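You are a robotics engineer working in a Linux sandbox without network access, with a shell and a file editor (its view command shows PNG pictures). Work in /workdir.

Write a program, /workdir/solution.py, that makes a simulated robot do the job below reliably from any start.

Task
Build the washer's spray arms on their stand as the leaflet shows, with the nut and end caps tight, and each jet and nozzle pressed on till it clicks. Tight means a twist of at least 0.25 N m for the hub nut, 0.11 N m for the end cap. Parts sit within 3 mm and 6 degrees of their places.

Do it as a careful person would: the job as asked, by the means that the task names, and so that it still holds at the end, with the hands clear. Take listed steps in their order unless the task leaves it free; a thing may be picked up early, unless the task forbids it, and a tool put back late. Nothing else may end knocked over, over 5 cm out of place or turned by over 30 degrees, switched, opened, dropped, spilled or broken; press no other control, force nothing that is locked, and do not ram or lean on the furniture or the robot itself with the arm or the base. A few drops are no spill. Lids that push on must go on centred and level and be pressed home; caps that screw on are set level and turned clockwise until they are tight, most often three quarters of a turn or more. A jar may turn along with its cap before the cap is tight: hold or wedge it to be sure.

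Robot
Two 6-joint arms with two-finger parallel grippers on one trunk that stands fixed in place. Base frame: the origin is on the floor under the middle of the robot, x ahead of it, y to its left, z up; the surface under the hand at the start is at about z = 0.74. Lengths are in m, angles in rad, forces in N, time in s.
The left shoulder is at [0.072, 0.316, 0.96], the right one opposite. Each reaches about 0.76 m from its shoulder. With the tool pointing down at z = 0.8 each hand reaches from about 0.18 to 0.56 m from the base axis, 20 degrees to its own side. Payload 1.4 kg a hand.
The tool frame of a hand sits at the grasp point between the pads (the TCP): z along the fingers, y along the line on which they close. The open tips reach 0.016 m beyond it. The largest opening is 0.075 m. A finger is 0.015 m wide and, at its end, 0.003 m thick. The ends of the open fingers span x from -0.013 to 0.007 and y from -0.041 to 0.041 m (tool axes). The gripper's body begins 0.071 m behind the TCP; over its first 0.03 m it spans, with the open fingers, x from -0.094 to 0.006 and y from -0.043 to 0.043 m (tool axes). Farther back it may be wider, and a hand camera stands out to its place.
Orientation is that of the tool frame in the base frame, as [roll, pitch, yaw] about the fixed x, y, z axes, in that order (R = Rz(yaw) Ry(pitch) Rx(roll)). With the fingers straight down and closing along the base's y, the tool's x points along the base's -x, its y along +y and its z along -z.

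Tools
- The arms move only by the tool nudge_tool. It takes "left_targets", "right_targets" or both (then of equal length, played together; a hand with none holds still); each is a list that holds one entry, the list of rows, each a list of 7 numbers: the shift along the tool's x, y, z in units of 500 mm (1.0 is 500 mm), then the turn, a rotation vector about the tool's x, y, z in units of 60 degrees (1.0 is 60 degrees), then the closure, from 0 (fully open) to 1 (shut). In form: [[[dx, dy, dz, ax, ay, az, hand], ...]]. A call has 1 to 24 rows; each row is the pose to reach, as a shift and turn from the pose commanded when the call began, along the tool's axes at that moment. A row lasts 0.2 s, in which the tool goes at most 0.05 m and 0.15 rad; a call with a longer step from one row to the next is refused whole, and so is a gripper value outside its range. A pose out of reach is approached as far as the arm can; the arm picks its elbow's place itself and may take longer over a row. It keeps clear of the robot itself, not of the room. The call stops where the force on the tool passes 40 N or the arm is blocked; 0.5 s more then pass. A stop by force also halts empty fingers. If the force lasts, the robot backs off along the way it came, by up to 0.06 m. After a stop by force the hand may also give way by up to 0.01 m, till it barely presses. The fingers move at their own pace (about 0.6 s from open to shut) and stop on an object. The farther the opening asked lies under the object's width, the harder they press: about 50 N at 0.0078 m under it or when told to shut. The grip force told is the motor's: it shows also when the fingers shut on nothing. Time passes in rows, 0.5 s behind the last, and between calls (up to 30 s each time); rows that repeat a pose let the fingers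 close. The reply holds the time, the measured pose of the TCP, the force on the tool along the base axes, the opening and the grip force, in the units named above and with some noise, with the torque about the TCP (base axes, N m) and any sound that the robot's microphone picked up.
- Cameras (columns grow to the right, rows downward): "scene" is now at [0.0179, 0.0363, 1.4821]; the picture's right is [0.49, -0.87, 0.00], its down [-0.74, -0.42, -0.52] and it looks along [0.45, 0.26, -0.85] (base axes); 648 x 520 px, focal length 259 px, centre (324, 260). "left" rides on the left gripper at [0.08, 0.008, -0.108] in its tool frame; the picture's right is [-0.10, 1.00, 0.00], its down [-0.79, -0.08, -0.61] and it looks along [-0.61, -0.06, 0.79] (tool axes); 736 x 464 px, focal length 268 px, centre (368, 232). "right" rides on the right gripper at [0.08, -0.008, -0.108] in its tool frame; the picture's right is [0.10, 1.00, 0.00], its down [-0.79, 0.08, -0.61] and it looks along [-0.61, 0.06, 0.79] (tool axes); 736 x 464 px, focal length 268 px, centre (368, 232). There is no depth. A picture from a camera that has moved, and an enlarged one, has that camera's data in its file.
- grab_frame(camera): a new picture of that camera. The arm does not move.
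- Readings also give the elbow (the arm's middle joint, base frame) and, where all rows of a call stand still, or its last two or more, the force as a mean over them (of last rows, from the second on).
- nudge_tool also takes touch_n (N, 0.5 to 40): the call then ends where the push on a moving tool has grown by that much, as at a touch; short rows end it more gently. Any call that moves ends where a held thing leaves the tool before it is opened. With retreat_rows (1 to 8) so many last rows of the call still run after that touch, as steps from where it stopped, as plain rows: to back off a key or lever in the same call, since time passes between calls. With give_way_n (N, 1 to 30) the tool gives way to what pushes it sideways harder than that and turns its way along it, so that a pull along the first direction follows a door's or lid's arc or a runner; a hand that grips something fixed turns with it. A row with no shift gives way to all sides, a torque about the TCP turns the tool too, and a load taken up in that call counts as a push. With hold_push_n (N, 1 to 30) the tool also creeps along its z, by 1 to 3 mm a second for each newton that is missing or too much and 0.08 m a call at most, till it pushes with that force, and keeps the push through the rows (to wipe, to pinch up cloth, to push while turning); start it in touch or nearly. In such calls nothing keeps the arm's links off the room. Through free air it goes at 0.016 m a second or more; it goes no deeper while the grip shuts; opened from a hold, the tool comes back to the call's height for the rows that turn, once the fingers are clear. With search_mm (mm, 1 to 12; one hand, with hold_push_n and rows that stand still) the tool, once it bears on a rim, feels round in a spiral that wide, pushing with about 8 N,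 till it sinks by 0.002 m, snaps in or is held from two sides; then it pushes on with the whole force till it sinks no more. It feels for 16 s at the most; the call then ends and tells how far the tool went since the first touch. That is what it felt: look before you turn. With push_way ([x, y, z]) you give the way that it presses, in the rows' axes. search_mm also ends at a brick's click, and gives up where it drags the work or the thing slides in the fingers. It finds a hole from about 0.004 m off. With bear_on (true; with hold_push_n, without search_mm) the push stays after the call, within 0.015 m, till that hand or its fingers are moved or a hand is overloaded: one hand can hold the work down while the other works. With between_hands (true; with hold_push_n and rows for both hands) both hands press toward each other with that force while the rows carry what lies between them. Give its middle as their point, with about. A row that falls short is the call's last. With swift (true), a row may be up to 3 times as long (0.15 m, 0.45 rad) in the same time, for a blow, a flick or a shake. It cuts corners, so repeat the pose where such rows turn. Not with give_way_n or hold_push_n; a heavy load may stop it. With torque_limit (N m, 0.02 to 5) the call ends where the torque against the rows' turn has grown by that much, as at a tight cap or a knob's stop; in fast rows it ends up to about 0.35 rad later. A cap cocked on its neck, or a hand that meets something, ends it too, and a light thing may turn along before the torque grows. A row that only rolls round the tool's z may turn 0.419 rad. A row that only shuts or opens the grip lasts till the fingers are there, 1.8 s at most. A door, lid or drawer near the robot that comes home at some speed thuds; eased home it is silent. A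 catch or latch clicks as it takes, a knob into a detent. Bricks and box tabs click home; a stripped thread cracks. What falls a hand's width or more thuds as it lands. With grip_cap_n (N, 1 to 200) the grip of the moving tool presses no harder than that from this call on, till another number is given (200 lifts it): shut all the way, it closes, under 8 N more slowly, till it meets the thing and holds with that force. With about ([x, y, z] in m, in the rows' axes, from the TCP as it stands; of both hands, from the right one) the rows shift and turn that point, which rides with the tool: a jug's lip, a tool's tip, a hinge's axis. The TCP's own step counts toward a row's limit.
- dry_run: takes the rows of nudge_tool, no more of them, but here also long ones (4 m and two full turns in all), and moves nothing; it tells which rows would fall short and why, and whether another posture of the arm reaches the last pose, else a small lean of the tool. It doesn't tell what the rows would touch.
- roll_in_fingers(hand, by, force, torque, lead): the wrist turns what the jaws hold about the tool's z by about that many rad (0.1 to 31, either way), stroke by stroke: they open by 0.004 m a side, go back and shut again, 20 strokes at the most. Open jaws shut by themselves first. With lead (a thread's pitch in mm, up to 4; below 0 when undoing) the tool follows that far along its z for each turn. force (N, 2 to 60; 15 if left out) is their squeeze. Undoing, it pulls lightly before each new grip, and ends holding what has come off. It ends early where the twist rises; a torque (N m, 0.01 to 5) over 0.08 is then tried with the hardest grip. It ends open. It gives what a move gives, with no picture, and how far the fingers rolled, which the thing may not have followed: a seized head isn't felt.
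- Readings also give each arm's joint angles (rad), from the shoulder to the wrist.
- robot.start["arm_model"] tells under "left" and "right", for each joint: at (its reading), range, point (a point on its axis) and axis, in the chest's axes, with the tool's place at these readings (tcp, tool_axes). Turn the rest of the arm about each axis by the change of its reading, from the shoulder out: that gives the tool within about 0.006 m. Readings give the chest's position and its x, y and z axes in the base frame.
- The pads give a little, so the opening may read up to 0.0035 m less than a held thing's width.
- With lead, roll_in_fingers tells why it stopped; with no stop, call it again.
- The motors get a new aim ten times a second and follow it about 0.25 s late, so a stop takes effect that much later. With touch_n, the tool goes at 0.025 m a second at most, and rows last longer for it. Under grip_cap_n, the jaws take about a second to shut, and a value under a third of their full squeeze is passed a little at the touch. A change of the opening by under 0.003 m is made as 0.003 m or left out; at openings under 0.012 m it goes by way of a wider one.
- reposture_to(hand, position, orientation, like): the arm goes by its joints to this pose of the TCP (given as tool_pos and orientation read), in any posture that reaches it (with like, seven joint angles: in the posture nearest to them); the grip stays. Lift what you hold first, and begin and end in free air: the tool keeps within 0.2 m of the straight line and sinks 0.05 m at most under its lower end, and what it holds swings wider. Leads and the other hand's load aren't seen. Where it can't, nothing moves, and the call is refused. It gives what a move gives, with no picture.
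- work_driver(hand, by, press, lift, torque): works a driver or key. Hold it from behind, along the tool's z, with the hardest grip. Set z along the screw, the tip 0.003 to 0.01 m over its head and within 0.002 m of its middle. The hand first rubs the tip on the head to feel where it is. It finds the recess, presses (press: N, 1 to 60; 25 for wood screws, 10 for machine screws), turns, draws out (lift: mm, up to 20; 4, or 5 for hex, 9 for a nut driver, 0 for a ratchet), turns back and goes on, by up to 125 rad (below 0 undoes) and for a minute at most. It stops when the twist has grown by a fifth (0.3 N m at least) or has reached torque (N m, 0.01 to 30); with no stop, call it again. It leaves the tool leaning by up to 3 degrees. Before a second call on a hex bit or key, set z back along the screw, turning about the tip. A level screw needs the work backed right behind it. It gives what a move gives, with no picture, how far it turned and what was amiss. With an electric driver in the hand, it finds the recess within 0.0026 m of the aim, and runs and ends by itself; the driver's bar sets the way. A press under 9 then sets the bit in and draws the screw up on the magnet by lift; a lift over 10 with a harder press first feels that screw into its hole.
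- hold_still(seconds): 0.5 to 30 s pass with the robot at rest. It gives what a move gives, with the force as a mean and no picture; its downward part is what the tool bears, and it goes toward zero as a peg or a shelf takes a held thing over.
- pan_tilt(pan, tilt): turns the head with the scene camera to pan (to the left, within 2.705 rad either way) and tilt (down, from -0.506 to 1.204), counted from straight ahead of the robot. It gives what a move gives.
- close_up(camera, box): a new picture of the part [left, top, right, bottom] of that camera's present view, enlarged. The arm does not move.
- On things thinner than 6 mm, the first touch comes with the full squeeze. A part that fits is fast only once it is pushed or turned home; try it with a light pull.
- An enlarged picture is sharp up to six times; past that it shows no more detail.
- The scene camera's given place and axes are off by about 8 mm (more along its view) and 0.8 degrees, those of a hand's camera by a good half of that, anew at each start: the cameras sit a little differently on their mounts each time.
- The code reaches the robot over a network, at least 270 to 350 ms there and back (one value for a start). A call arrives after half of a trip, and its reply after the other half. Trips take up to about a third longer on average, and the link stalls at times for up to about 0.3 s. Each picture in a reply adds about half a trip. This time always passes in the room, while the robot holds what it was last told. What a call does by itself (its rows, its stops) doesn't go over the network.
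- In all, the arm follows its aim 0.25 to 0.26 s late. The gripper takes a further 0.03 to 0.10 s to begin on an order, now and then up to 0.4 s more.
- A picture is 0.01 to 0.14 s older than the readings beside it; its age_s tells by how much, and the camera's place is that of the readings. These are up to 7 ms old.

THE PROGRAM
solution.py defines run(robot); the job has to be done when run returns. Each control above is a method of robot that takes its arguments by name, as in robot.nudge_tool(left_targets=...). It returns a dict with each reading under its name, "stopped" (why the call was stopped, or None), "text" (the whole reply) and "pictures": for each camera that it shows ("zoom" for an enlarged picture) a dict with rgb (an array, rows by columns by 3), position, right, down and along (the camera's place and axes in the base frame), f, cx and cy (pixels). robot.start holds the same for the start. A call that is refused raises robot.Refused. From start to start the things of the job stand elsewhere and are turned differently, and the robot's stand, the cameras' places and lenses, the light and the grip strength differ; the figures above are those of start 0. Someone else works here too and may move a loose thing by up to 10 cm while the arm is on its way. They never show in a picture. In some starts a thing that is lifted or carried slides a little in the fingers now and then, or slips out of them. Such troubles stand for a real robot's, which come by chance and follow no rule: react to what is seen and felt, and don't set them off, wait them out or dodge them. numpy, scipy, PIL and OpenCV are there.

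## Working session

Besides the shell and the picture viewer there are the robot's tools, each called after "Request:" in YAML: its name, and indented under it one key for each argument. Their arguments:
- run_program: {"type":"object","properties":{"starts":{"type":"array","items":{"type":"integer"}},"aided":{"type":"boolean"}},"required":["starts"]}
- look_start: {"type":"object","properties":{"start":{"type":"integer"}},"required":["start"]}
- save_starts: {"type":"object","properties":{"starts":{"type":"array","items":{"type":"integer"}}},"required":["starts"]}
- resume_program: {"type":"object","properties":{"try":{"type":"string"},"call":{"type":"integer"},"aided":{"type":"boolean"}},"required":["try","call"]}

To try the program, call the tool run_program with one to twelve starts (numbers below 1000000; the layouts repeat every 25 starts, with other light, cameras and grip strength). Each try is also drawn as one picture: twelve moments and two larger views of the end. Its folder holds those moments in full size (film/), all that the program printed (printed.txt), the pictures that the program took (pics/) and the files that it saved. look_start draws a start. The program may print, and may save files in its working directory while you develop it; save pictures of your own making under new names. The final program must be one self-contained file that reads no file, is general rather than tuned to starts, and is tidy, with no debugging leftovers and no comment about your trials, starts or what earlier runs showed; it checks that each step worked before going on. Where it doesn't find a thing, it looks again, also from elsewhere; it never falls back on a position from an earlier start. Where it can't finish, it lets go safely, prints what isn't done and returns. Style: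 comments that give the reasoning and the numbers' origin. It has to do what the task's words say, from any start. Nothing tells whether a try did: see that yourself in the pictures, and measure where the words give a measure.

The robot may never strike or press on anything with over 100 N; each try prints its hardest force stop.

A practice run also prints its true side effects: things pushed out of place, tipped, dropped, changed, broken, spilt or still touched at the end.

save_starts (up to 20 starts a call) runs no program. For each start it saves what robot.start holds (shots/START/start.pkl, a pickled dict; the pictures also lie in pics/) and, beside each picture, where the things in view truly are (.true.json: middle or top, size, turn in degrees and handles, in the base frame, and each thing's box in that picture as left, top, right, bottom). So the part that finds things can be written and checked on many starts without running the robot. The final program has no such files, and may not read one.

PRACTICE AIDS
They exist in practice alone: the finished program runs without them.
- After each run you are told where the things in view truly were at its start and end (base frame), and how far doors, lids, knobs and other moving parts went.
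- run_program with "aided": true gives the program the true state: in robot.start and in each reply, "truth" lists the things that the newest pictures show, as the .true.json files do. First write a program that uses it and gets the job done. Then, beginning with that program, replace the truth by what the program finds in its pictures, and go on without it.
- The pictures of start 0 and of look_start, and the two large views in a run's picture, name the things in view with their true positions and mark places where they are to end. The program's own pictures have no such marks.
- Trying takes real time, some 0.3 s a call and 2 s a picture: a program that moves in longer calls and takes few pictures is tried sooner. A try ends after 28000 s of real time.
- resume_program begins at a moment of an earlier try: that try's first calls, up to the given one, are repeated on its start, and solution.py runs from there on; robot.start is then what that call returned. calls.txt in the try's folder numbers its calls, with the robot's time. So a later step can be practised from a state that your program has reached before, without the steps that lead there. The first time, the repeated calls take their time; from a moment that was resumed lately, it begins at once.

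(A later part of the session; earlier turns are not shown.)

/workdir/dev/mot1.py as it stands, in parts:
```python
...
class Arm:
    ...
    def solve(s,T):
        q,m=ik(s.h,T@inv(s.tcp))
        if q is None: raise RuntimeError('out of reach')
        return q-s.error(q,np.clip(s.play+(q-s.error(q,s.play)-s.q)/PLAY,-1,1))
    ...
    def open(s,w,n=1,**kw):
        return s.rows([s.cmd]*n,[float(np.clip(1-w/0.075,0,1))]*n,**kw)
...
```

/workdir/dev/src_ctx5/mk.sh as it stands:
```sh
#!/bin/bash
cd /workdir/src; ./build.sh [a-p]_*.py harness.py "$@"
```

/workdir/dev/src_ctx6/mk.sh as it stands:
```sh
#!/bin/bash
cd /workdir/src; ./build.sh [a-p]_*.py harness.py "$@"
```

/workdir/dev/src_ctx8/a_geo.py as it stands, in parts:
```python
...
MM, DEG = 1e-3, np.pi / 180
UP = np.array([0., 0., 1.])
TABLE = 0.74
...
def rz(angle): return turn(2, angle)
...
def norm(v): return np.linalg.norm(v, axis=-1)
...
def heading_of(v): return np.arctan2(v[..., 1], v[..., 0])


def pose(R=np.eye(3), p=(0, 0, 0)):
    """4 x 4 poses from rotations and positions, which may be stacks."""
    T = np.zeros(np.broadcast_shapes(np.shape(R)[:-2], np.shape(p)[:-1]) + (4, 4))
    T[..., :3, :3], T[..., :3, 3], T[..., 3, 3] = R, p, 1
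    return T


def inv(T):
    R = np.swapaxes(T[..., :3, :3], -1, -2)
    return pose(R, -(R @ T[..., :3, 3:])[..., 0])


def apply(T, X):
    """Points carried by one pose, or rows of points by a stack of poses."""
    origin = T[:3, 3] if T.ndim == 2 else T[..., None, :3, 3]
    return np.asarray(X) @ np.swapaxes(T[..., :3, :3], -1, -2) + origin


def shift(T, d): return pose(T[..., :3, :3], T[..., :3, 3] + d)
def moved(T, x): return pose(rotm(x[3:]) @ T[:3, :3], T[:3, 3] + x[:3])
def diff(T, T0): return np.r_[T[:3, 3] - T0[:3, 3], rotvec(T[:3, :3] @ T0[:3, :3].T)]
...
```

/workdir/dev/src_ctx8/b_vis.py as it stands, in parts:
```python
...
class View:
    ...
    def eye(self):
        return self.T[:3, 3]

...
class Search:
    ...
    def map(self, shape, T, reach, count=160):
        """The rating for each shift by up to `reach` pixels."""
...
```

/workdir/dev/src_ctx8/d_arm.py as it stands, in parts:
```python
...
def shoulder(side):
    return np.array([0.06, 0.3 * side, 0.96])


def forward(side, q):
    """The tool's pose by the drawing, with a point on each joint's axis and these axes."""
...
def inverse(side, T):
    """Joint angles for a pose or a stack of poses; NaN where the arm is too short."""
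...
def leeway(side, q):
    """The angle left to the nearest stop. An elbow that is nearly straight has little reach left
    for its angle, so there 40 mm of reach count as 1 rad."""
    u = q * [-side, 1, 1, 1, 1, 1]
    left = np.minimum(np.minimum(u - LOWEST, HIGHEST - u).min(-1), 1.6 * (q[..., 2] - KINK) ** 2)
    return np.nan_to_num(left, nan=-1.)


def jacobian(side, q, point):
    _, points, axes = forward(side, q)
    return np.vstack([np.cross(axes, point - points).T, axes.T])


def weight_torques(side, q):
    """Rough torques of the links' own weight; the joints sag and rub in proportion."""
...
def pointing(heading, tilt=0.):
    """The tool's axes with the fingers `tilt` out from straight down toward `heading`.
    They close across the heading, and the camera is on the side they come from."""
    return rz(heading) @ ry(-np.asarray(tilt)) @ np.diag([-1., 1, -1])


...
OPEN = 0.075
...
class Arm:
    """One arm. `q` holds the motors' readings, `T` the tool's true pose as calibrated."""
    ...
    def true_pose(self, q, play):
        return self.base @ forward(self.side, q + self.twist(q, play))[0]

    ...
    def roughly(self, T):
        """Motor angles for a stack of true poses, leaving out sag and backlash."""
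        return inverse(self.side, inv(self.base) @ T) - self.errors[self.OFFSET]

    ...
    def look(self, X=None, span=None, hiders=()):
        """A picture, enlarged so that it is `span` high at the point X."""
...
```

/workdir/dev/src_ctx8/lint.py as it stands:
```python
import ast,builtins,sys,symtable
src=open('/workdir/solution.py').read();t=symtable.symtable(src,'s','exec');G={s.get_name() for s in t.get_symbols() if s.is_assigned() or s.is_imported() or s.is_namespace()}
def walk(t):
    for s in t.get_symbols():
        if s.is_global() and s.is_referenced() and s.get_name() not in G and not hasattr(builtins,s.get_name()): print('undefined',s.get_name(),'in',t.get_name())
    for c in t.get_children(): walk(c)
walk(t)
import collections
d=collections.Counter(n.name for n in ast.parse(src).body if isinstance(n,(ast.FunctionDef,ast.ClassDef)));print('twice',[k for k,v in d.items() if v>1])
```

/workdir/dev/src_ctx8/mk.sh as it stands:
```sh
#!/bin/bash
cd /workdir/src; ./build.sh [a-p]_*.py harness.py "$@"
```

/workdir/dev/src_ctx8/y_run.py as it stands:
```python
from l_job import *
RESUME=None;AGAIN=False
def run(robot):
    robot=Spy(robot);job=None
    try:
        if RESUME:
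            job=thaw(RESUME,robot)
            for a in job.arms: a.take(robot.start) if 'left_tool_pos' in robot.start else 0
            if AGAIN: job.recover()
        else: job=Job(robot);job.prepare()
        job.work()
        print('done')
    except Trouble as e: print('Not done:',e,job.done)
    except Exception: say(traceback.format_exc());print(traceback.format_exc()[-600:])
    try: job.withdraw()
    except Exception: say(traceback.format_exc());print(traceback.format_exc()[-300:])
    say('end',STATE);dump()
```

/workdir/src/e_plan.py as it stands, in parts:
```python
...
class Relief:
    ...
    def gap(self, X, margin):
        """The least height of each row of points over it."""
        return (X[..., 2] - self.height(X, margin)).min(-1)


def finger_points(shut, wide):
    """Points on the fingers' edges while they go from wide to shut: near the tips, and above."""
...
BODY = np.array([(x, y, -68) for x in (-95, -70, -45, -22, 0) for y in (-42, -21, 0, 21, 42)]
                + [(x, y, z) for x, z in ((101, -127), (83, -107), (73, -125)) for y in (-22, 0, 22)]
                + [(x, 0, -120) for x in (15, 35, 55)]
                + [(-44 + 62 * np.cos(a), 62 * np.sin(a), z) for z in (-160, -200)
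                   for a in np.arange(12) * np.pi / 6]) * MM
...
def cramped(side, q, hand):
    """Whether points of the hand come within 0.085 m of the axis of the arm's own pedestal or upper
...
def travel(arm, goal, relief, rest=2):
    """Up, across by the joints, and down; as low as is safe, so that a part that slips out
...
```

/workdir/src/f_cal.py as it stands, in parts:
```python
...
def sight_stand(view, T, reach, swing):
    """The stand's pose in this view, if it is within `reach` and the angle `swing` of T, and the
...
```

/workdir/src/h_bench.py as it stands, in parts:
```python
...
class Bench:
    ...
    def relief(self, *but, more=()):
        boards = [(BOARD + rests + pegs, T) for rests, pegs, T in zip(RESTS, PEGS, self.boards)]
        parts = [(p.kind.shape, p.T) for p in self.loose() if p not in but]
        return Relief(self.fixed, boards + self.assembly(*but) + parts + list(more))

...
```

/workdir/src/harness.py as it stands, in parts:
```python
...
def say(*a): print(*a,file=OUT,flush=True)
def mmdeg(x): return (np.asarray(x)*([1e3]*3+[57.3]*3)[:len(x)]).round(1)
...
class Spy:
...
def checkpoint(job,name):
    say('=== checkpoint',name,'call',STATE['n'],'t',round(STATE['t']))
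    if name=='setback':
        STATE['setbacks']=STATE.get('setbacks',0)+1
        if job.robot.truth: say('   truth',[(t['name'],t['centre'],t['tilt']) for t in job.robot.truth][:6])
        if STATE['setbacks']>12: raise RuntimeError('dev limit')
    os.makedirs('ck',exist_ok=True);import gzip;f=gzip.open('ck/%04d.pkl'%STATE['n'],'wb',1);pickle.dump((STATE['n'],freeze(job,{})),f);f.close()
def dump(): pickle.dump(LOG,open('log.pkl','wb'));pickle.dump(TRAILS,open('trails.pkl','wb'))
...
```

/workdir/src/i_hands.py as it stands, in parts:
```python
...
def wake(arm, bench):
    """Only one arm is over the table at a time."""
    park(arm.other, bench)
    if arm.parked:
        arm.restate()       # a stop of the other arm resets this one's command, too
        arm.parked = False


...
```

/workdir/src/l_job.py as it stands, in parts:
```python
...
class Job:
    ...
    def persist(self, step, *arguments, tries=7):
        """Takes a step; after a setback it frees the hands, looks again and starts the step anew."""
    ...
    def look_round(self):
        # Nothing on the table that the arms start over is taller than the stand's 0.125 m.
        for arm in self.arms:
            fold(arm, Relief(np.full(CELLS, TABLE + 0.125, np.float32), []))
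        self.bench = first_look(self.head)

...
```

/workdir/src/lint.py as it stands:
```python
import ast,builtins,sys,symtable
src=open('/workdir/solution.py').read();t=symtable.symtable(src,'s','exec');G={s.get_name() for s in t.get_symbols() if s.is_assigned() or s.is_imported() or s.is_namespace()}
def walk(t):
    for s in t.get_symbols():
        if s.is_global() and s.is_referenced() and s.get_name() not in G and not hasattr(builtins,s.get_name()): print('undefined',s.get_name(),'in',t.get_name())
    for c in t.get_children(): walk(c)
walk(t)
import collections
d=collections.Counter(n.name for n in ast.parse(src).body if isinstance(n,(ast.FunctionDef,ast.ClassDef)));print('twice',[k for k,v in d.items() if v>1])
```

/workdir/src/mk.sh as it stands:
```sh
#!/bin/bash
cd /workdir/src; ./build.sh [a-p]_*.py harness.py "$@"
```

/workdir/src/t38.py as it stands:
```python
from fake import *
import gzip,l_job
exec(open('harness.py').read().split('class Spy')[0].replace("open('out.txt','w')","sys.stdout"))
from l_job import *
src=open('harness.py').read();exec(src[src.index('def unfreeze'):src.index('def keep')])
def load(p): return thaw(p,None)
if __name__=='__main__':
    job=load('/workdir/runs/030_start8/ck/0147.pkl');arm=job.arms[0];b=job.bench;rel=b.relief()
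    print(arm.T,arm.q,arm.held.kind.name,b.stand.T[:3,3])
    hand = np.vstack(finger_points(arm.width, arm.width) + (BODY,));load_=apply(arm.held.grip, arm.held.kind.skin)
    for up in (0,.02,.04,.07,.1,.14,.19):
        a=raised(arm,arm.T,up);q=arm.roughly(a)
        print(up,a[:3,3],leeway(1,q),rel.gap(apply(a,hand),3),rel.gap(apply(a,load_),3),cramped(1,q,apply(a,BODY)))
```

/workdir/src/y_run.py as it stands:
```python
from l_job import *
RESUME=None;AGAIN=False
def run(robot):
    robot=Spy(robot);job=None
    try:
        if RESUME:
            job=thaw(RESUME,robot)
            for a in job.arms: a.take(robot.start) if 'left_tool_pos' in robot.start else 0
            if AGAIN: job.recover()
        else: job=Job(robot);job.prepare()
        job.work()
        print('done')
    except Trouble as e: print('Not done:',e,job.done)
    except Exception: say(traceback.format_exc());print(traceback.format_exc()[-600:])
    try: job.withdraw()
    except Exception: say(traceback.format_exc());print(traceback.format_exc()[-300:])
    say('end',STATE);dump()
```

```bash
cd /workdir/src; cat > t44.py <<'E'
from t38 import *
import glob
def data(run,i):
    d='/workdir/runs/'+run
    cks=sorted(glob.glob(d+'/ck/*.pkl'));job=load(cks[-1]);arm=job.arms[i]
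    L=pickle.load(open(d+'/log.pkl','rb'))
    tr=[t for _,_,_,r in L for t in (r.get('truth') or []) if t['name']=='arm stand'][0]
    out=[]
    for q,play,stand,rel,W in arm.sightings:
        S=pose(stand[:3,:3],[*tr['centre'][:2],TABLE])
        out.append((q,play,S@inv(rel)@inv(arm.lens),W,S,rel))
    return arm,out,tr,stand
if __name__=='__main__':
  for run,i in (('031_start14',1),('029_start3',1),('030_start8',0)):
    arm,out,tr,stand=data(run,i);print(run,arm.hand,tr['centre'],stand[:3,3],tr['yaw'],heading_of(stand[:3,0])/DEG)
    for q,play,T,*_ in out:
        R=forward(arm.side,q)[0]
        print((q/DEG).round(),'dq',((inverse(arm.side,T)-q)/DEG).round(1),'dT',mmdeg(diff(T,R)),'tool',mmdeg(diff(inv(R)@T,np.eye(4))))
E
python t44.py
```

```text
031_start14 right [0.468, 0.1, 0.802] [0.4647 0.1078 0.74  ] 0.0 0.2908873240909604
[48. 26. 84. 38.  6.  1.] dq [ 2.9 -2.9  4.4 -6.1  2.8  3.7] dT [-10.4  16.4   7.6   3.7  -3.5  -1.8] tool [-8.1 18.4 -5.6  1.  -4.9  1.9]
[ 40.  -2. 128.  14. -10. -30.] dq [ 3.9 -4.   3.5 -5.   4.1  4.1] dT [-10.3  12.1  13.    3.1  -3.8  -1.9] tool [-15.9  11.   -6.9   3.6  -3.8   0.6]
[ 48. -14. 142.  11.   0. -96.] dq [ 4.7 -3.7  2.4 -3.8  4.4  5. ] dT [-12.2   9.4  15.2   4.2  -3.1  -2. ] tool [-14.2 -10.8 -12.2   5.1   1.5   1.9]
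[ 64.  28.  89.  22.  28. -66.] dq [ 3.  -1.4  2.6 -5.   3.1  4. ] dT [-17.1  12.4   8.1   5.2  -2.4  -1.7] tool [-18.4  -0.3 -13.2   4.4  -1.    3.9]
[  41.   35.   63.   73.   -4. -103.] dq [ 2.7 -4.9  8.3 -8.9  2.3  4.5] dT [-8.  13.2  3.5  2.5 -4.9 -2.1] tool [-14.3  -6.4  -2.1   5.    2.7   1.6]
[ 46.  51.  39.  70. -11.  34.] dq [ 0.3 -4.   8.5 -9.6  2.   3.1] dT [10.5  9.4 -1.4  2.9 -3.7 -3.3] tool [-11.7   5.3   5.9  -1.4  -5.2   2. ]
[40. 45. 57. 67.  4. 94.] dq [ 2.4 -4.9  9.1 -9.1  2.   3.8] dT [-6.  14.9  1.7  2.6 -4.7 -1.8] tool [15.5  4.1 -1.9 -5.2 -1.   1.9]
[63. 24. 85. 25. 15. 68.] dq [ 3.2 -1.5  3.1 -5.8  3.7  3.7] dT [-15.2  16.4  11.    4.9  -2.3  -1.9] tool [13.2 19.7 -7.7 -4.  -2.9  2.8]
[ 50.   2. 139.  -9.   5. 101.] dq [ 4.4 -3.2  3.4 -5.2  4.6  3.9] dT [-14.4   9.9  18.1   4.4  -3.3  -1.7] tool [ 18.2   9.2 -14.7  -5.5   0.    1.9]
[ 31.  -5. 137.   4. -26.  39.] dq [ 3.6 -5.   4.4 -5.7  4.1  4. ] dT [-9.9  9.8 11.3  2.4 -4.  -1.9] tool [ 6.4 16.3 -3.8 -2.  -4.6 -0.8]
029_start3 right [0.506, 0.055, 0.802] [0.5058 0.0576 0.74  ] -74.0 106.18375111430275
[37. 24. 86. 41. -6. -8.] dq [-0.2  2.6 -3.2  4.4  1.5 -2.1] dT [ 1.6 -8.5 -7.1 -3.9  1.5  1. ] tool [ 7.9 -7.2  3.5  0.9  3.9 -1.5]
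[31. 13. 98. 55.  5. 58.] dq [-0.1  2.5 -2.3  3.   1.6 -2.2] dT [-0.4 -7.  -6.  -3.5  2.   1.7] tool [-1.7 -7.3  5.4  3.5  0.5 -2.5]
[ 44.  -6. 133.  13.  14. 100.] dq [-1.6  2.3 -0.9  1.7  0.1 -3.2] dT [  4.8 -10.6 -14.6  -4.1   1.4   0.7] tool [-10.6 -10.8  10.9   3.1  -1.6  -2.7]
[ 26.  -7. 136.   4. -20.  26.] dq [-0.1  3.2 -2.1  2.9  1.3 -2.1] dT [  3.   -4.7 -13.8  -3.5   2.    0.4] tool [  4.8 -11.9   7.5   2.8   2.8  -0.7]
[ 60.  -2. 128.  20.  25. -37.] dq [-1.7  1.6 -0.2  1.2  0.4 -3.5] dT [  8.  -11.9  -6.9  -4.5   0.3   0.7] tool [13.8 -3.2  7.4 -0.8  3.1 -3.2]
[ 45.  28.  87.  16.  12. -77.] dq [-0.3  2.2 -2.3  3.6  0.9 -2.2] dT [  3.   -4.6 -12.   -4.3   1.3   0.5] tool [ 5.9  8.7  8.  -3.1  1.8 -2.7]
[ 38.  45.  52.  72.  -5. -96.] dq [ 0.   3.6 -5.6  5.6  2.  -2. ] dT [ 0.8 -6.4 -4.4 -3.9  1.3  1.7] tool [ 5.4  4.7  3.3 -3.7  1.5 -1.8]
[ 41.  52.  36.  63.  11. -37.] dq [-0.3  4.6 -8.2  7.3  1.2 -2.2] dT [  0.  -10.4  -4.9  -4.2   1.8   1. ] tool [11.2 -1.   2.6 -1.1  3.7 -2.6]
[44. 52. 33. 70. 10. 74.] dq [-0.5  5.4 -8.8  7.1  1.5 -2.2] dT [  1.2 -11.8 -12.5  -4.5   1.5   0.9] tool [ -4.1 -13.6   9.8   4.1  -0.5  -2.5]
[  39.  -15.  137.   24.   -4. -104.] dq [-1.2  2.9 -1.2  2.   0.8 -3. ] dT [  4.1  -7.7 -11.7  -4.    1.4   0.9] tool [ 7.   9.9  8.2 -3.9  0.4 -1.8]
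030_start8 left [0.513, -0.08, 0.802] [ 0.5167 -0.0836  0.74  ] -150.0 29.436490323210613
[-44.  23.  88.  41.  -7.  -9.] dq [-0.7  0.2 -0.1  0.2 -3.3 -1.6] dT [ 1.5  2.4 -0.8  1.7 -1.5  2.2] tool [ 0.5  2.8  0.8 -3.  -0.2 -0.9]
[-45.  45.  46.  67.  -7.  31.] dq [-0.6  0.6 -0.7  0.3 -3.4 -1.8] dT [ 1.7  2.1  0.6  1.7 -1.8  2.3] tool [ 1.4  2.4 -0.3 -2.7  1.7 -1.2]
[-43.  37.  57.  68.   3.  96.] dq [-1.   0.8 -0.8  0.5 -3.6 -1.9] dT [ 0.8  1.6 -1.2  2.5 -1.6  1.9] tool [ 1.7 -1.   0.9  0.9  3.3 -0.9]
[-13.  28.  83.  27.  18.  47.] dq [-1.2  0.9 -1.2  0.9 -3.5 -2.1] dT [ 0.3 -2.2 -3.7  1.5  0.9  2.6] tool [ 0.5 -2.   3.8 -1.2  2.5 -1.4]
[-35.  -7. 134.  13.  14. 100.] dq [-0.4  0.6 -0.3  0.5 -3.  -1.6] dT [ 2.7  6.1 -3.3  1.7  0.1  2.7] tool [ 6.2 -4.1  0.1  1.2  2.6 -1.5]
[-53.  -7. 136.   5. -20.  26.] dq [ 0.   0.   0.9 -1.  -2.6 -0.9] dT [ 2.5  7.1 -1.5  0.4 -1.2  2.5] tool [ 6.5  4.2  0.3 -2.4  1.1 -1. ]
[-31. -12. 134.  13.   2. -40.] dq [-0.6  0.5  0.  -0.1 -3.1 -1.3] dT [ 3.5  3.2 -3.6  1.3 -0.2  2.5] tool [-1.8  4.6  3.3 -2.3 -1.4 -0.9]
[ -47.    4.  125.   15.  -10. -101.] dq [-0.3  0.1  0.2  0.1 -3.1 -1.3] dT [ 4.7  5.2 -1.8  1.3 -1.2  2.6] tool [-6.9  0.2  2.4  0.3 -2.9 -1. ]
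[-27.  33.  88.  16.  25. -62.] dq [-1.   0.6 -0.9  1.1 -3.5 -1.9] dT [ 2.5 -3.1 -5.2  1.9  0.7  2.7] tool [-0.6  1.4  6.3 -2.2 -2.1 -1.5]
[-41.  45.  51.  72.  -4. -96.] dq [-0.7  0.8 -1.1  0.6 -3.5 -1.8] dT [ 4.7  1.9 -2.6  2.4 -1.9  1.7] tool [-4.1 -2.2  3.4  0.1 -3.4 -1.1]
```

```bash
cd /workdir/src; cat > t45.py <<'E'
from t44 import *
from scipy.optimize import least_squares
from multiprocessing import Pool
RUNS=['031_start14','031_start2','030_start0','030_start8','029_start1','029_start3','030_start13','031_start4']
def model(v,side,q,play,e,par):
    tw=e[:6]+e[18:24]*weight_torques(side,q)-e[24:30]*play
    c=e[12:15]
    if v=='base': return shift(forward(side,q+tw)[0],c)
    if v=='pre': return forward(side,inverse(side,shift(forward(side,q)[0],c))+tw)[0]
    if v.startswith('lin'):
        at=q+tw if v=='lin+' else q
        J=jacobian(side,at,forward(side,at)[0][:3,3]);J[3:]*=par[1]
        d=J.T@np.linalg.solve(J@J.T+par[0]**2*np.eye(6),np.r_[c,0,0,0])
        m=np.abs(d).max()
        if m>par[2]: d*=par[2]/m
        return forward(side,q+tw+d)[0]
def fit(a):
    run,i,v,par=a
    arm,out,tr,stand=data(run,i)
    S=np.r_[Arm.SPREAD,.0006,.0006,.0006,.004,.004,.02];S[12:15]=.03;U=np.r_[Arm.USUAL,np.zeros(6)]
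    def res(x,full=False):
        e=U+x*S;r=[]
        for q,play,T,W,St,rel in out:
            r.append(W@diff(moved(St,e[30:]),model(v,arm.side,q,play,e,par)@moved(arm.mount,e[6:12])@rel))
        r=np.nan_to_num(np.array(r),nan=30)
        if full: return norm(r),e
        r=r/np.sqrt(1+norm(r)/8)[:,None]
        return np.r_[r.ravel(),x]
    x0=(np.r_[arm.errors,np.zeros(6)]-U)/S;x0[15:18]=0
    s=least_squares(res,x0,max_nfev=25);r,e=res(s.x,True)
    return 2*s.cost,r,e
if __name__=='__main__':
  with Pool(8) as p:
    for v,par in eval(sys.argv[1]):
        R=p.map(fit,[(run,i,v,par) for run in RUNS for i in (0,1)])
        print(v,par,np.round([r[0] for r in R]).astype(int),round(sum(r[0] for r in R)))
        if len(sys.argv)>2:
            for r in R: print('   ',r[1].round(1),(r[2][:6]/DEG).round(1),mmdeg(r[2][12:15]))
E
nproc; OMP_NUM_THREADS=1 timeout 560 python t45.py "[('base',0),('pre',0),('lin',(0,1,9)),('lin+',(0,1,9)),('lin',(0.02,.3,9)),('lin',(0,1,.15))]"
```

```text
2
base 0 [ 30 326  21  77  16  45  37  51  46 107  39  79 145  96  52 158] 1322
pre 0 [ 29 320  21  76  16  45  37  52  47 106  41  79 143 102  54 157] 1325
lin (0, 1, 9) [ 29 331  21  75  16  45  37  47  48 122  41  58 146  98  53 157] 1324
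lin+ (0, 1, 9) [ 29 336  21  77  16  45  37  44  47 124  39  59 146  94  52 158] 1323
lin (0.02, 0.3, 9) [ 28 325  20  76  15  44  35  49  48 101  42  73 147 105  52 155] 1317
lin (0, 1, 0.15) [ 29 140  21  75  16  45  37  49  48  56  41  58 146  98  53 157] 1068
```

```bash
cd /workdir/src; python - <<'E'
s=open('t45.py').read()
s=s.replace("""        m=np.abs(d).max()
        if m>par[2]: d*=par[2]/m
""","""        m=np.abs(d).max() if len(par)<4 else norm(d)
        if m>par[2]: d*=par[2]/m
""").replace("Pool(8)","Pool(2)")
s=s.replace("RUNS for i in (0,1)]","RUNS for i in (1,)]")
open('t45.py','w').write(s)
E
OMP_NUM_THREADS=1 timeout 570 python t45.py "[('lin',(0,1,l)) for l in (.12,.1,.08,.06)]+[('lin',(0,1,l,2)) for l in (.2,.15,.12)]+[('lin+',(0,1,l)) for l in (.12,.1,.08)]"
```

```text
lin (0, 1, 0.12) [150  75  45  54  57  69  64 157] 672
lin (0, 1, 0.1) [159  74  45  58  60  68  60 157] 681
lin (0, 1, 0.08) [177  74  44  68  65  67  59 157] 710
lin (0, 1, 0.06) [205 104  44  75  71  68 160 157] 884
lin (0, 1, 0.2, 2) [140  75  45  48  57  58  98 157] 678
lin (0, 1, 0.15, 2) [159  75  45  54  57  69  64 157] 680
lin (0, 1, 0.12, 2) [183  74  44  64  61  63  61 157] 707
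lin+ (0, 1, 0.12) [153  77  45  49  58  68  60 158] 667
lin+ (0, 1, 0.1) [167  77  45  54  61  67  57 158] 686
lin+ (0, 1, 0.08) [189  75  44  62 126  65  59 158] 778
```

```bash
cd /workdir/src; cat > z_exp.py <<'E'
from l_job import *
def postures(arm,X,relief,dice):
    n, draw = 60000, dice.uniform
    toward, reach = heading_of(X - shoulder(arm.side)) + draw(-1.0, 1.0, n), draw(0.2, 0.74, n)
    place = shoulder(arm.side) + np.c_[reach * np.cos(toward), reach * np.sin(toward), draw(-0.1, 0.04, n)]
    T = pose(pointing(toward + draw(-0.5, 0.5, n), draw(-20, 62, n) * DEG) @ rz(draw(-100, 100, n) * DEG), place)
    c = (inv(T @ arm.lens) @ np.r_[X, 1])[:, :3]
    T = T[(c[:, 2] > 0.14) & (norm(c) < 0.45) & (np.abs(c[:, 0] / c[:, 2]) < 0.8) & (np.abs(c[:, 1] / c[:, 2] + 0.42) < 0.2)]
    q = arm.roughly(T)
    high = relief.gap(apply(T, np.vstack(finger_points(OPEN, OPEN) + (BODY,))), 3) > 0.05
    q = q[high & (leeway(arm.side, q) > 0.07) & ~cramped(arm.side, np.nan_to_num(q), apply(T, BODY))]
    out=[]
    for Q,count in ((q[q[:,2]<55*DEG],36),(q[q[:,2]>=55*DEG],20)):
        w=np.array([2,1,3 if count==36 else 1,1,1,.5]);chosen=[Q[0]]
        while len(chosen)<count: chosen.append(Q[norm((Q[:,None]-chosen)*w).min(1).argmax()])
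        out+=chosen
    tour=[out.pop(0)]
    while out: tour.append(out.pop(int(norm(np.array(out)-tour[-1]).argmin())))
    return tour
def run(robot):
    robot=Spy(robot);job=Job(robot);rec=[]
    try:
        job.look_round();bench=job.bench;arm=job.arms[1]
        job.persist(job.calibrate,arm,tries=3);checkpoint(job,'cal');stand=bench.stand.T
        wake(arm,bench);relief=bench.relief()
        for q in postures(arm,stand[:3,3],relief,job.dice):
            try: travel(arm,arm.true_pose(q,0),relief,rest=3)
            except (Trouble,robot.Refused) as e: say('skip',e);continue
            view=arm.look(stand[:3,3]+0.03*UP,0.3)
            seen=sight_stand(view,stand,0.035,4*DEG)
            if seen:
                spread = np.linalg.inv(seen[1]) + np.diag([0.4 * MM] * 3 + [0.1 * DEG] * 3) ** 2
                rec.append((arm.q, arm.play, stand, inv(view.T) @ seen[0], np.linalg.inv(np.linalg.cholesky(spread))))
        pickle.dump(rec,open('rec.pkl','wb'));print(len(rec))
    except Exception: say(traceback.format_exc());print(traceback.format_exc()[-600:])
    dump()
E
./mk.sh z_exp.py; python lint.py
```

```text
twice []
```

Request:
run_program:
  starts: [14,1]
  aided: true

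```text
start 14: the program ran to its end; ended at 289 s after 151 calls; force stops 0; side effects: none; picture: runs/032_start14/film.png
truly, at the start (base frame, m): arm stand middle [0.468, 0.1, 0.802], turned 0.0 degrees; bearing ring middle [0.648, 0.391, 0.752], turned -108.0 degrees; wash arm middle [0.545, 0.34, 0.772], turned 0.0 degrees; arm spacer middle [0.728, -0.248, 0.755], turned -82.0 degrees; rinse arm middle [0.545, -0.12, 0.768], turned 0.0 degrees; thrust washer middle [0.505, -0.25, 0.76], turned -90.0 degrees; hub nut middle [0.399, -0.223, 0.758], turned 43.0 degrees; end cap middle [0.41, 0.47, 0.757], turned -90.0 degrees; end cap middle [0.475, 0.47, 0.757], turned -90.0 degrees; wash jet middle [0.308, 0.324, 0.749], turned 5.0 degrees; wash jet middle [0.48, 0.394, 0.757], turned 3.0 degrees; wash jet middle [0.53, 0.405, 0.757], turned -90.0 degrees; rinse nozzle middle [0.446, -0.167, 0.757], turned 97.0 degrees; rinse nozzle middle [0.475, -0.202, 0.757], turned -96.0 degrees; rinse nozzle middle [0.487, -0.167, 0.757], turned 98.0 degrees; rinse nozzle middle [0.641, -0.285, 0.757], turned 149.0 degrees
truly, at the end (base frame, m): arm stand middle [0.468, 0.1, 0.802], turned 0.0 degrees; bearing ring middle [0.648, 0.391, 0.752], turned -108.0 degrees; wash arm middle [0.545, 0.34, 0.772], turned 0.0 degrees; arm spacer middle [0.728, -0.248, 0.755], turned -82.0 degrees; rinse arm middle [0.545, -0.12, 0.768], turned 0.0 degrees; thrust washer middle [0.505, -0.25, 0.76], turned -90.0 degrees; hub nut middle [0.399, -0.223, 0.758], turned 43.0 degrees; end cap middle [0.41, 0.47, 0.757], turned -90.0 degrees; end cap middle [0.475, 0.47, 0.757], turned -90.0 degrees; wash jet middle [0.308, 0.324, 0.749], turned 5.0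 degrees; wash jet middle [0.48, 0.394, 0.757], turned 3.0 degrees; wash jet middle [0.53, 0.405, 0.757], turned -90.0 degrees; wash jet middle [0.737, 0.506, 0.749], turned 90.0 degrees; rinse nozzle middle [0.446, -0.167, 0.757], turned 97.0 degrees; rinse nozzle middle [0.475, -0.202, 0.757], turned -96.0 degrees; rinse nozzle middle [0.487, -0.167, 0.757], turned 98.0 degrees
56

start 1: the program ran to its end; ended at 291 s after 151 calls; force stops 0; side effects: none; picture: runs/032_start1/film.png
truly, at the start (base frame, m): arm stand middle [0.458, 0.048, 0.802], turned 108.0 degrees; bearing ring middle [0.542, 0.449, 0.752], turned -14.0 degrees; wash arm middle [0.545, 0.29, 0.772], turned 0.0 degrees; arm spacer middle [0.718, -0.311, 0.757], turned 24.0 degrees; rinse arm middle [0.545, -0.17, 0.768], turned 0.0 degrees; thrust washer middle [0.505, -0.3, 0.76], turned -90.0 degrees; hub nut middle [0.38, -0.277, 0.758], turned 39.0 degrees; end cap middle [0.41, 0.42, 0.757], turned -90.0 degrees; end cap middle [0.46, 0.4, 0.757], turned -141.0 degrees; wash jet middle [0.333, 0.431, 0.749], turned 56.0 degrees; wash jet middle [0.47, 0.355, 0.757], turned -90.0 degrees; wash jet middle [0.674, 0.444, 0.757], turned -60.0 degrees; rinse nozzle middle [0.458, -0.324, 0.757], turned -103.0 degrees; rinse nozzle middle [0.507, -0.097, 0.749], turned 66.0 degrees; rinse nozzle middle [0.51, -0.238, 0.757], turned -84.0 degrees; rinse nozzle middle [0.673, -0.251, 0.757], turned -102.0 degrees
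truly, at the end (base frame, m): arm stand middle [0.458, 0.048, 0.802], turned 108.0 degrees; bearing ring middle [0.542, 0.449, 0.752], turned -14.0 degrees; wash arm middle [0.545, 0.29, 0.772], turned 0.0 degrees; arm spacer middle [0.718, -0.311, 0.757], turned 24.0 degrees; rinse arm middle [0.545, -0.17, 0.768], turned 0.0 degrees; thrust washer middle [0.505, -0.3, 0.76], turned -90.0 degrees; hub nut middle [0.38, -0.277, 0.758], turned 39.0 degrees; end cap middle [0.41, 0.42, 0.757], turned -90.0 degrees; end cap middle [0.46, 0.4, 0.757], turned -141.0 degrees; wash jet middle [0.333, 0.431, 0.749], turned 56.0 degrees; wash jet middle [0.47, 0.355, 0.757], turned -90.0 degrees; wash jet middle [0.53, 0.355, 0.757], turned -90.0 degrees; wash jet middle [0.674, 0.444, 0.757], turned -60.0 degrees; rinse nozzle middle [0.458, -0.324, 0.757], turned -103.0 degrees; rinse nozzle middle [0.507, -0.097, 0.749], turned 66.0 degrees; rinse nozzle middle [0.51, -0.238, 0.757], turned -84.0 degrees
55
```

```bash
cd /workdir/src; ./mk.sh y_run.py; cat > t46.py <<'E'
from t45 import *
def get(run):
    arm,_,tr,stand=data(run,1);rec=arm.sightings+pickle.load(open('/workdir/runs/%s/rec.pkl'%run,'rb'))
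    return arm,rec,pose(stand[:3,:3],[*tr['centre'][:2],TABLE])
def fit2(arm,rec,St,model,extra=np.zeros(0),x0=None):
    S=np.r_[Arm.SPREAD,.0006,.0006,.0006,.004,.004,.02,np.abs(extra)*.5];S[12:15]=.03;U=np.r_[Arm.USUAL,np.zeros(6),extra]
    def res(x,full=False):
        e=U+x*S;r=[]
        for q,play,_,rel,W in rec:
            r.append(W@diff(moved(St,e[30:36]),model(arm.side,q,play,e)@moved(arm.mount,e[6:12])@rel))
        r=np.nan_to_num(np.array(r),nan=30)
        if full: return norm(r),e
        r=r/np.sqrt(1+norm(r)/8)[:,None]
        return np.r_[r.ravel(),x]
    x0=(np.r_[arm.errors,np.zeros(6),extra]-U)/S;x0[15:18]=0
    s=least_squares(res,x0,max_nfev=15);r,e=res(s.x,True)
    return 2*s.cost,r,e
def tw(side,q,play,e): return e[:6]+e[18:24]*weight_torques(side,q)-e[24:30]*play
def base(side,q,play,e): return shift(forward(side,q+tw(side,q,play,e))[0],e[12:15])
if __name__=='__main__':
  for run in ('032_start14','032_start1'):
    arm,rec,St=get(run)
    reg=[r for r in rec if r[0][2]>70*DEG]
    c,r,e=fit2(arm,reg,St,base);print(run,len(reg),c,r.round(1),(e[:6]/DEG).round(1),mmdeg(e[12:15]),(e[18:30]/DEG).round(2))
    for q,play,_,rel,W in sorted(rec,key=lambda r:r[0][2])[:44:(1 if run[-2:]=='14' else 2)]:
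        T=moved(St,e[30:36])@inv(rel)@inv(moved(arm.mount,e[6:12]));q1=q+tw(-1,q,play,e)
        J=jacobian(-1,q,forward(-1,q)[0][:3,3])
        print((q/DEG).round().astype(int),'is',((inverse(-1,T)-q1)/DEG).round(1),'exact',((inverse(-1,base(-1,q,play,e))-q1)/DEG).round(1),mmdeg(diff(T,base(-1,q,play,e))))
E
OMP_NUM_THREADS=1 python t46.py | sed 's/  */ /g'
```

```text
032_start14 24 138.10172713604095 [5.5 2.1 2.3 1. 0.9 2. 2.4 2.8 3.3 1. 2. 1.8 1.1 1.4 3.8 1.8 6.2 2.4 2.5 1.7 1.8 1.4 1. 1.3] [ 0.2 -0.3 0.2 -5.7 0.7 2.1] [-22. -2.4 -0.7] [ 0. 0.05 -0. 0.17 0.33 0.05 0.13 0.02 0.05 0.04 0.16 0.11]
[ 38 59 28 63 -11 -70] is [-1.8 -3.9 8.6 -4.5 -0.2 0.3] exact [ 1.3 -10.1 19.1 -9.2 0.7 1.1] [ 28.6 -15.9 -5.2 0.1 0.4 -2. ]
[59 58 29 82 -2 -5] is [-0. -5.1 10.3 -5.3 0. 0.9] exact [ 2. -7.4 14. -6.6 0.6 2. ] [18. -3.9 -2.2 0.2 0.2 -0.9]
[24 65 30 76 -2 -3] is [-2. -3.4 8.1 -4.4 -0.4 0. ] exact [ 0.8 -10.2 19.7 -9.5 0.2 0.8] [ 23.2 -15.1 -6. 0.2 0.4 -1.9]
[ 50 59 31 81 3 -88] is [-1.2 -4.9 10.2 -5.3 -0.1 0.6] exact [ 1.8 -8.1 15.3 -7.1 0.4 1.7] [ 24.2 -12. -3.7 0.2 0.2 -1.8]
[57 51 33 77 9 66] is [ 0.7 -5.3 10.5 -5. 0.5 1.2] exact [ 2. -6.6 12.1 -5.1 0.8 1.9] [12.6 -2.7 -2.4 0.1 -0. -0.6]
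[46 57 33 78 1 3] is [-0.5 -4. 8.5 -4.1 -0.1 0.6] exact [ 1.6 -8. 15. -6.9 0.5 1.6] [18.9 -6.5 -3.9 -0.1 0.5 -1.1]
[30 63 34 75 -6 44] is [-1.7 -3.8 8.7 -4.7 -0.3 0.1] exact [ 1. -9.2 17.5 -8.5 0.2 1. ] [ 23.5 -13.2 -4.9 0.2 0.3 -1.7]
[ 34 64 37 50 -8 -36] is [-1.4 -3.9 8.4 -4.5 0.1 0.5] exact [ 1.1 -8.1 15.7 -7.7 0.6 0.9] [ 22.7 -15. -3.8 0.1 0.3 -1.9]
[ 45 46 38 84 3 110] is [ 0.1 -5.3 10. -4.8 0.2 1. ] exact [ 1.7 -7. 12.3 -5.2 0.5 1.7] [14.4 -5.2 -2.5 0.1 0. -0.9]
[ 58 48 39 75 9 -69] is [ 2. -5.5 10.1 -4.2 0.7 1.7] exact [ 2.1 -5.4 9.7 -4. 0.8 2. ] [ 1. -0.5 -0.9 -0. -0. 0.1]
[34 46 41 83 -5 51] is [-0.7 -4.6 9. -4.2 -0. 0.6] exact [ 1.3 -7.4 13. -5.7 0.3 1.3] [16.4 -8. -3.4 0. 0.3 -1.2]
[63 54 42 84 -2 1] is [ 2.7 -4.9 9.5 -4.7 0.5 2.4] exact [ 2.2 -4.8 8.9 -4.1 0.2 2.2] [-2.9 1.4 -1.7 -0. -0.3 0.2]
[52 54 42 71 5 39] is [ 0.7 -5.2 10. -4.7 0.3 1.2] exact [ 1.8 -5.9 10.8 -4.8 0.6 1.8] [ 9.5 -4.3 -1.5 0.1 0. -0.6]
[27 52 42 81 -4 0] is [-1.1 -4.4 9.1 -4.6 -0.2 0.3] exact [ 1. -7.7 13.9 -6.3 0.2 1. ] [16.1 -9.8 -4.5 0.1 0.2 -1.4]
[ 41 47 43 81 -5 -41] is [ 0.3 -4.9 9.4 -4.4 0.2 1. ] exact [ 1.6 -6.7 11.8 -5.2 0.4 1.5] [10.5 -4.4 -3. -0.1 0.2 -0.7]
[ 50 55 43 63 -8 -100] is [ 0.8 -5. 9.8 -4.9 0.7 1.3] exact [ 1.8 -6. 11.2 -5.3 0.7 1.6] [ 8.9 -3.9 -2.1 -0.1 -0.1 -0.7]
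[ 37 51 44 51 -14 64] is [-0.2 -4.5 8.8 -4.3 0.4 0.7] exact [ 1.3 -7. 12.6 -5.9 0.8 1. ] [15. -5.9 -2.9 0. 0.3 -0.9]
[ 50 53 44 46 19 -50] is [ 0.6 -5. 9.6 -4.2 0.7 1. ] exact [ 1.7 -5.7 10.5 -4.3 1.1 1.4] [ 9.1 -5.8 -2. 0. 0.1 -0.6]
[57 50 44 54 13 75] is [ 2.4 -5.3 9.7 -4. 1.4 1.6] exact [ 1.9 -5.1 9.1 -3.7 1.2 1.6] [-4.1 1.7 -1.3 -0.1 -0.1 0.3]
[ 49 58 45 64 -15 2] is [ 0.1 -4.5 9. -4.7 0.3 1.2] exact [ 1.7 -6. 11.3 -5.7 0.5 1.7] [14.2 -5.6 -1.8 0. 0.1 -1.1]
[ 44 46 45 68 5 103] is [ 0.7 -5.1 9.5 -4.3 0.4 1.1] exact [ 1.6 -6.1 10.7 -4.4 0.7 1.5] [ 8.5 -3.4 -2. 0.1 0. -0.5]
[41 46 45 67 -7 31] is [ 0.1 -4.5 8.4 -3.9 0.3 0.8] exact [ 1.5 -6.5 11.3 -5. 0.7 1.4] [12.9 -4.9 -2.2 0. 0.2 -0.8]
[ 35 49 46 62 -13 -99] is [-0.3 -4.6 9.1 -4.3 0.4 0.9] exact [ 1.3 -6.8 12.2 -5.6 0.6 1.1] [13.5 -8.8 -3.4 -0.1 0.2 -1.2]
[ 48 43 46 70 12 -13] is [ 2.1 -5.4 9.5 -3.6 0.9 1.6] exact [ 1.8 -5.6 9.6 -3.6 0.8 1.7] [-1.2 1.6 -1.1 -0.2 0. 0.3]
[ 17 51 49 62 -16 -21] is [-0.8 -3.9 8. -3.8 0.1 0.4] exact [ 0.5 -7.1 12.9 -5.9 0.2 0.5] [12.7 -8.3 -4. -0.1 0.3 -1.2]
[22 41 49 81 0 13] is [-0.8 -4.7 8.7 -3.9 -0.1 0.3] exact [ 0.8 -6.9 11.6 -4.6 0.2 0.8] [11.4 -7.6 -3.3 0.1 0.2 -1. ]
[ 55 41 50 84 4 -68] is [ 2.5 -5.2 9.1 -3.8 0.4 2.2] exact [ 2.2 -4.7 8. -3.1 0.4 2.2] [-2.5 0.5 -1. 0.1 -0.1 0.3]
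[ 44 46 51 73 -5 -96] is [ 1. -5.3 9.7 -4.6 0.4 1.4] exact [ 1.7 -5.6 9.9 -4.3 0.5 1.6] [ 5.6 -3.4 -1.6 0.1 -0.1 -0.5]
[66 42 51 77 5 15] is [ 2.7 -3.4 6.1 -2.4 0.9 2.6] exact [ 2.4 -3.5 6.1 -2.3 0.7 2.3] [-1.3 0.7 -1.1 -0.1 -0.1 -0. ]
[ 52 57 51 47 -7 -98] is [ 1.6 -4.9 9.5 -4.8 1.1 1.6] exact [ 1.8 -4.9 9.3 -4.6 0.9 1.5] [ 2.4 -1.9 -0.8 -0.1 -0.1 -0.4]
[ 41 43 51 80 -2 -69] is [ 0.8 -5.3 9.4 -4.2 0.3 1.3] exact [ 1.6 -5.8 9.9 -4.1 0.3 1.6] [ 5.7 -3.6 -1.4 0. -0.1 -0.6]
[ 26 44 52 53 -10 -56] is [ 0. -4.6 8.5 -3.7 0.3 0.6] exact [ 0.9 -6.5 11.2 -4.8 0.5 0.8] [ 8.6 -4.8 -3. -0.1 0.3 -0.7]
[ 35 38 53 78 0 -23] is [ 1.2 -5.5 9.3 -3.8 0.6 1.4] exact [ 1.4 -5.9 9.7 -3.7 0.4 1.4] [ 2.9 -0.8 -1.4 -0.1 -0.1 -0.3]
[ 28 50 53 58 4 -11] is [-0.2 -4.4 8.7 -4.1 0.1 0.7] exact [ 1. -6.2 11.2 -4.9 0.4 0.9] [ 9.6 -6. -3. 0.1 0.1 -0.8]
[52 44 53 72 1 29] is [ 2.1 -5. 8.9 -3.9 0.7 2. ] exact [ 2. -4.7 8.2 -3.4 0.6 1.9] [-0.6 -0. -1. 0. -0.2 -0. ]
[ 42 45 55 43 8 100] is [ 1.6 -5.3 9.4 -3.8 1.2 1. ] exact [ 1.5 -5.3 9.1 -3.7 1. 1.2] [-0.3 -0. -1.4 -0.2 -0.1 0. ]
[32 42 56 78 -1 85] is [ 0.6 -5.3 9.5 -4.2 0.1 0.9] exact [ 1.3 -5.9 9.9 -4. 0.2 1.3] [ 4.8 -2.8 -1.9 0.1 -0. -0.3]
[ 46 42 57 56 1 -49] is [ 2.1 -4.9 8.5 -3.4 1. 1.5] exact [ 1.7 -5. 8.4 -3.4 0.9 1.5] [-2.6 2.5 -1.1 -0.1 0. 0.3]
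[42 37 57 66 3 96] is [ 1.8 -4.7 7.7 -2.7 0.9 1.5] exact [ 1.7 -5.2 8.4 -3.1 0.7 1.5] [ 0.5 0.9 -0.6 -0.2 0.1 -0. ]
[ 45 41 58 83 -3 -105] is [ 2.1 -5.3 9.1 -3.9 0.2 2. ] exact [ 1.8 -4.9 8.4 -3.5 0.1 1.8] [-1.7 0.4 -0.6 0. -0.1 0.1]
[36 34 59 75 -5 -2] is [ 1.6 -5.2 8.3 -3.1 0.7 1.5] exact [ 1.5 -5.4 8.6 -3.2 0.5 1.4] [ 0.4 0.7 -0.5 -0.2 -0. -0. ]
[ 14 44 63 42 -24 -23] is [-0.1 -4.4 8.1 -3.7 0.2 0.2] exact [ 0.4 -5.8 10.1 -4.3 0.2 0.3] [ 6. -2.7 -2.1 -0.1 0.1 -0.3]
[ 35 29 72 60 2 105] is [ 1.5 -4.8 7.6 -2.8 0.6 1.3] exact [ 1.5 -4.7 7.1 -2.3 0.6 1.4] [-0.2 0.4 -1. 0.1 -0.2 0.1]
[60 38 77 46 -4 -7] is [ 2.4 -3. 5.2 -2.4 1.2 2.2] exact [ 2.3 -3. 5. -2.1 0.9 2.1] [-0.2 0.1 -0.8 -0. -0.2 -0.1]
032_start1 25 82.65844473145556 [2.2 2.3 1.4 0.8 1. 6.1 0.9 1.5 1.5 1. 2. 0.8 0.9 1.4 1.1 1.2 1.3 2.3 1.5 1.9 1.4 2. 1.8 1. 2. ] [-0.3 -0.4 -0. -3.5 -0.9 -1. ] [-13.1 -0.1 0.6] [0. 0.04 0.05 0.16 0.33 0.02 0.15 0.05 0.05 0.06 0.16 0.11]
[ 41 56 27 76 11 -60] is [ 0.5 -4.1 8. -3.8 -0. 0.5] exact [ 1. -6. 11.1 -4.9 0.4 0.9] [ 5.5 0. -2.3 0.1 0.2 0. ]
[52 50 32 73 -9 47] is [ 1.4 -4.3 8. -3.8 0.6 1. ] exact [ 1.2 -4.4 7.9 -3.7 0.6 1.1] [-1.1 0.7 -1.2 -0.1 -0. 0.2]
[ 39 58 33 78 -4 -106] is [ 0.7 -4. 7.9 -3.8 0.1 0.7] exact [ 0.9 -5.3 9.8 -4.6 0.2 0.9] [ 3.2 0.5 -2. 0. 0.1 0. ]
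[40 57 34 58 5 97] is [ 0.7 -4.4 8.5 -4.1 0.4 0.6] exact [ 0.9 -5. 9.1 -4.1 0.5 0.8] [ 2.6 -0.3 -1.4 0. -0.1 -0.1]
[ 32 62 35 61 7 -15] is [ 0.8 -3.8 7.5 -3.5 0.1 0.5] exact [ 0.7 -5.3 9.9 -4.5 0.3 0.7] [ 2.1 2.8 -1.8 0. 0.1 0.3]
[ 48 53 36 85 -4 -51] is [ 1.5 -4.7 8.8 -4.3 0.1 1.2] exact [ 1.2 -4.2 7.4 -3.4 0.2 1.1] [-2.3 1.6 -1.6 0.1 -0. 0.2]
[ 36 54 39 55 -8 -66] is [ 0.9 -4.2 7.6 -3.5 0.5 0.6] exact [ 0.8 -4.6 8.2 -3.8 0.5 0.7] [ 0.3 1.2 -0. -0.1 -0. 0.1]
[ 47 46 42 71 13 -17] is [ 1.1 -4. 6.9 -2.8 0.5 1.1] exact [ 1.1 -3.5 6. -2.3 0.5 1.1] [-0.5 -0.6 -0.1 0. -0.1 -0. ]
[65 43 43 79 9 20] is [ 1.5 -2.1 3.6 -1.2 0.5 1.5] exact [ 1.5 -2.1 3.5 -1.2 0.5 1.4] [-0.3 -0.2 -0.7 -0.1 0. -0. ]
[ 24 53 44 67 -5 -26] is [ 0.5 -4.7 8.6 -4.1 0. 0.5] exact [ 0.6 -4.6 8.2 -3.6 0.2 0.6] [ 0.5 -0.5 -1.3 0.2 -0. -0. ]
[49 55 46 58 9 46] is [ 1. -3.3 6. -2.5 0.4 1. ] exact [ 1.1 -3.2 5.7 -2.4 0.5 1. ] [ 0.1 -0.6 -0. 0.1 0.1 -0. ]
[22 41 48 82 -6 14] is [ 0.6 -4.6 7.8 -3.5 0. 0.6] exact [ 0.6 -4.2 6.9 -2.8 0.1 0.6] [-0.3 -0.2 -0.7 0.2 -0.2 -0. ]
[ 52 52 48 65 8 -65] is [ 1.5 -3.2 5.8 -2.5 0.7 1.3] exact [ 1.2 -2.8 5. -2. 0.4 1.1] [-2. 0.8 -0.5 -0.1 -0.2 0.1]
[ 39 39 52 76 -11 49] is [ 1.2 -3.5 5.7 -2.5 0.6 1.1] exact [ 1. -3.4 5.4 -2.3 0.3 1. ] [-0.4 -0. -0.7 -0.2 -0.1 -0. ]
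[ 42 42 52 63 7 107] is [ 1.1 -3.5 5.9 -2.3 0.6 1.1] exact [ 1.1 -3.1 5.2 -1.9 0.5 1. ] [-1. -0.3 -0.3 0. -0.1 -0.1]
[ 19 45 53 66 -11 -13] is [ 0.2 -4.4 7.4 -3.4 0.1 0.5] exact [ 0.5 -4. 6.7 -2.8 0.2 0.5] [ 0.6 -2.3 -0.4 0.1 -0.2 -0.3]
[ 53 38 55 80 6 -64] is [ 1.5 -2.4 3.9 -1.5 0.4 1.6] exact [ 1.4 -2.4 3.8 -1.3 0.2 1.3] [-0.5 0.8 -0.7 -0. -0.1 -0.2]
[54 53 55 48 6 28] is [ 1.1 -2.5 4.4 -1.8 0.4 0.7] exact [ 1.2 -2.4 4.3 -1.8 0.5 1.1] [ 0.1 -0.6 -0. -0.1 -0. 0.3]
[ 34 35 55 79 3 -15] is [ 0.8 -3.5 5.5 -2. 0.2 1. ] exact [ 1. -3.3 5.1 -1.8 0.2 0.9] [ 0.2 -1. -0.4 0. -0. -0.2]
[38 36 58 67 3 97] is [ 1.1 -3.5 5.5 -2.2 0.6 1.1] exact [ 1. -3. 4.6 -1.6 0.4 1. ] [-0.9 -0.1 -0.1 0.1 -0.2 -0.1]
[57 31 73 41 13 72] is [ 1.4 -1.7 2.5 -0.5 0.8 1.1] exact [ 1.4 -1.8 2.5 -0.5 0.8 1.1] [-0.5 0.1 -0.3 -0.1 0. 0.1]
[40 14 92 47 -7 -5] is [ 1.3 -2.1 2.4 -0.4 0.5 1. ] exact [ 1.3 -2.3 2.6 -0.5 0.7 1.1] [0.1 0.5 0.2 0. 0.1 0.1]
```

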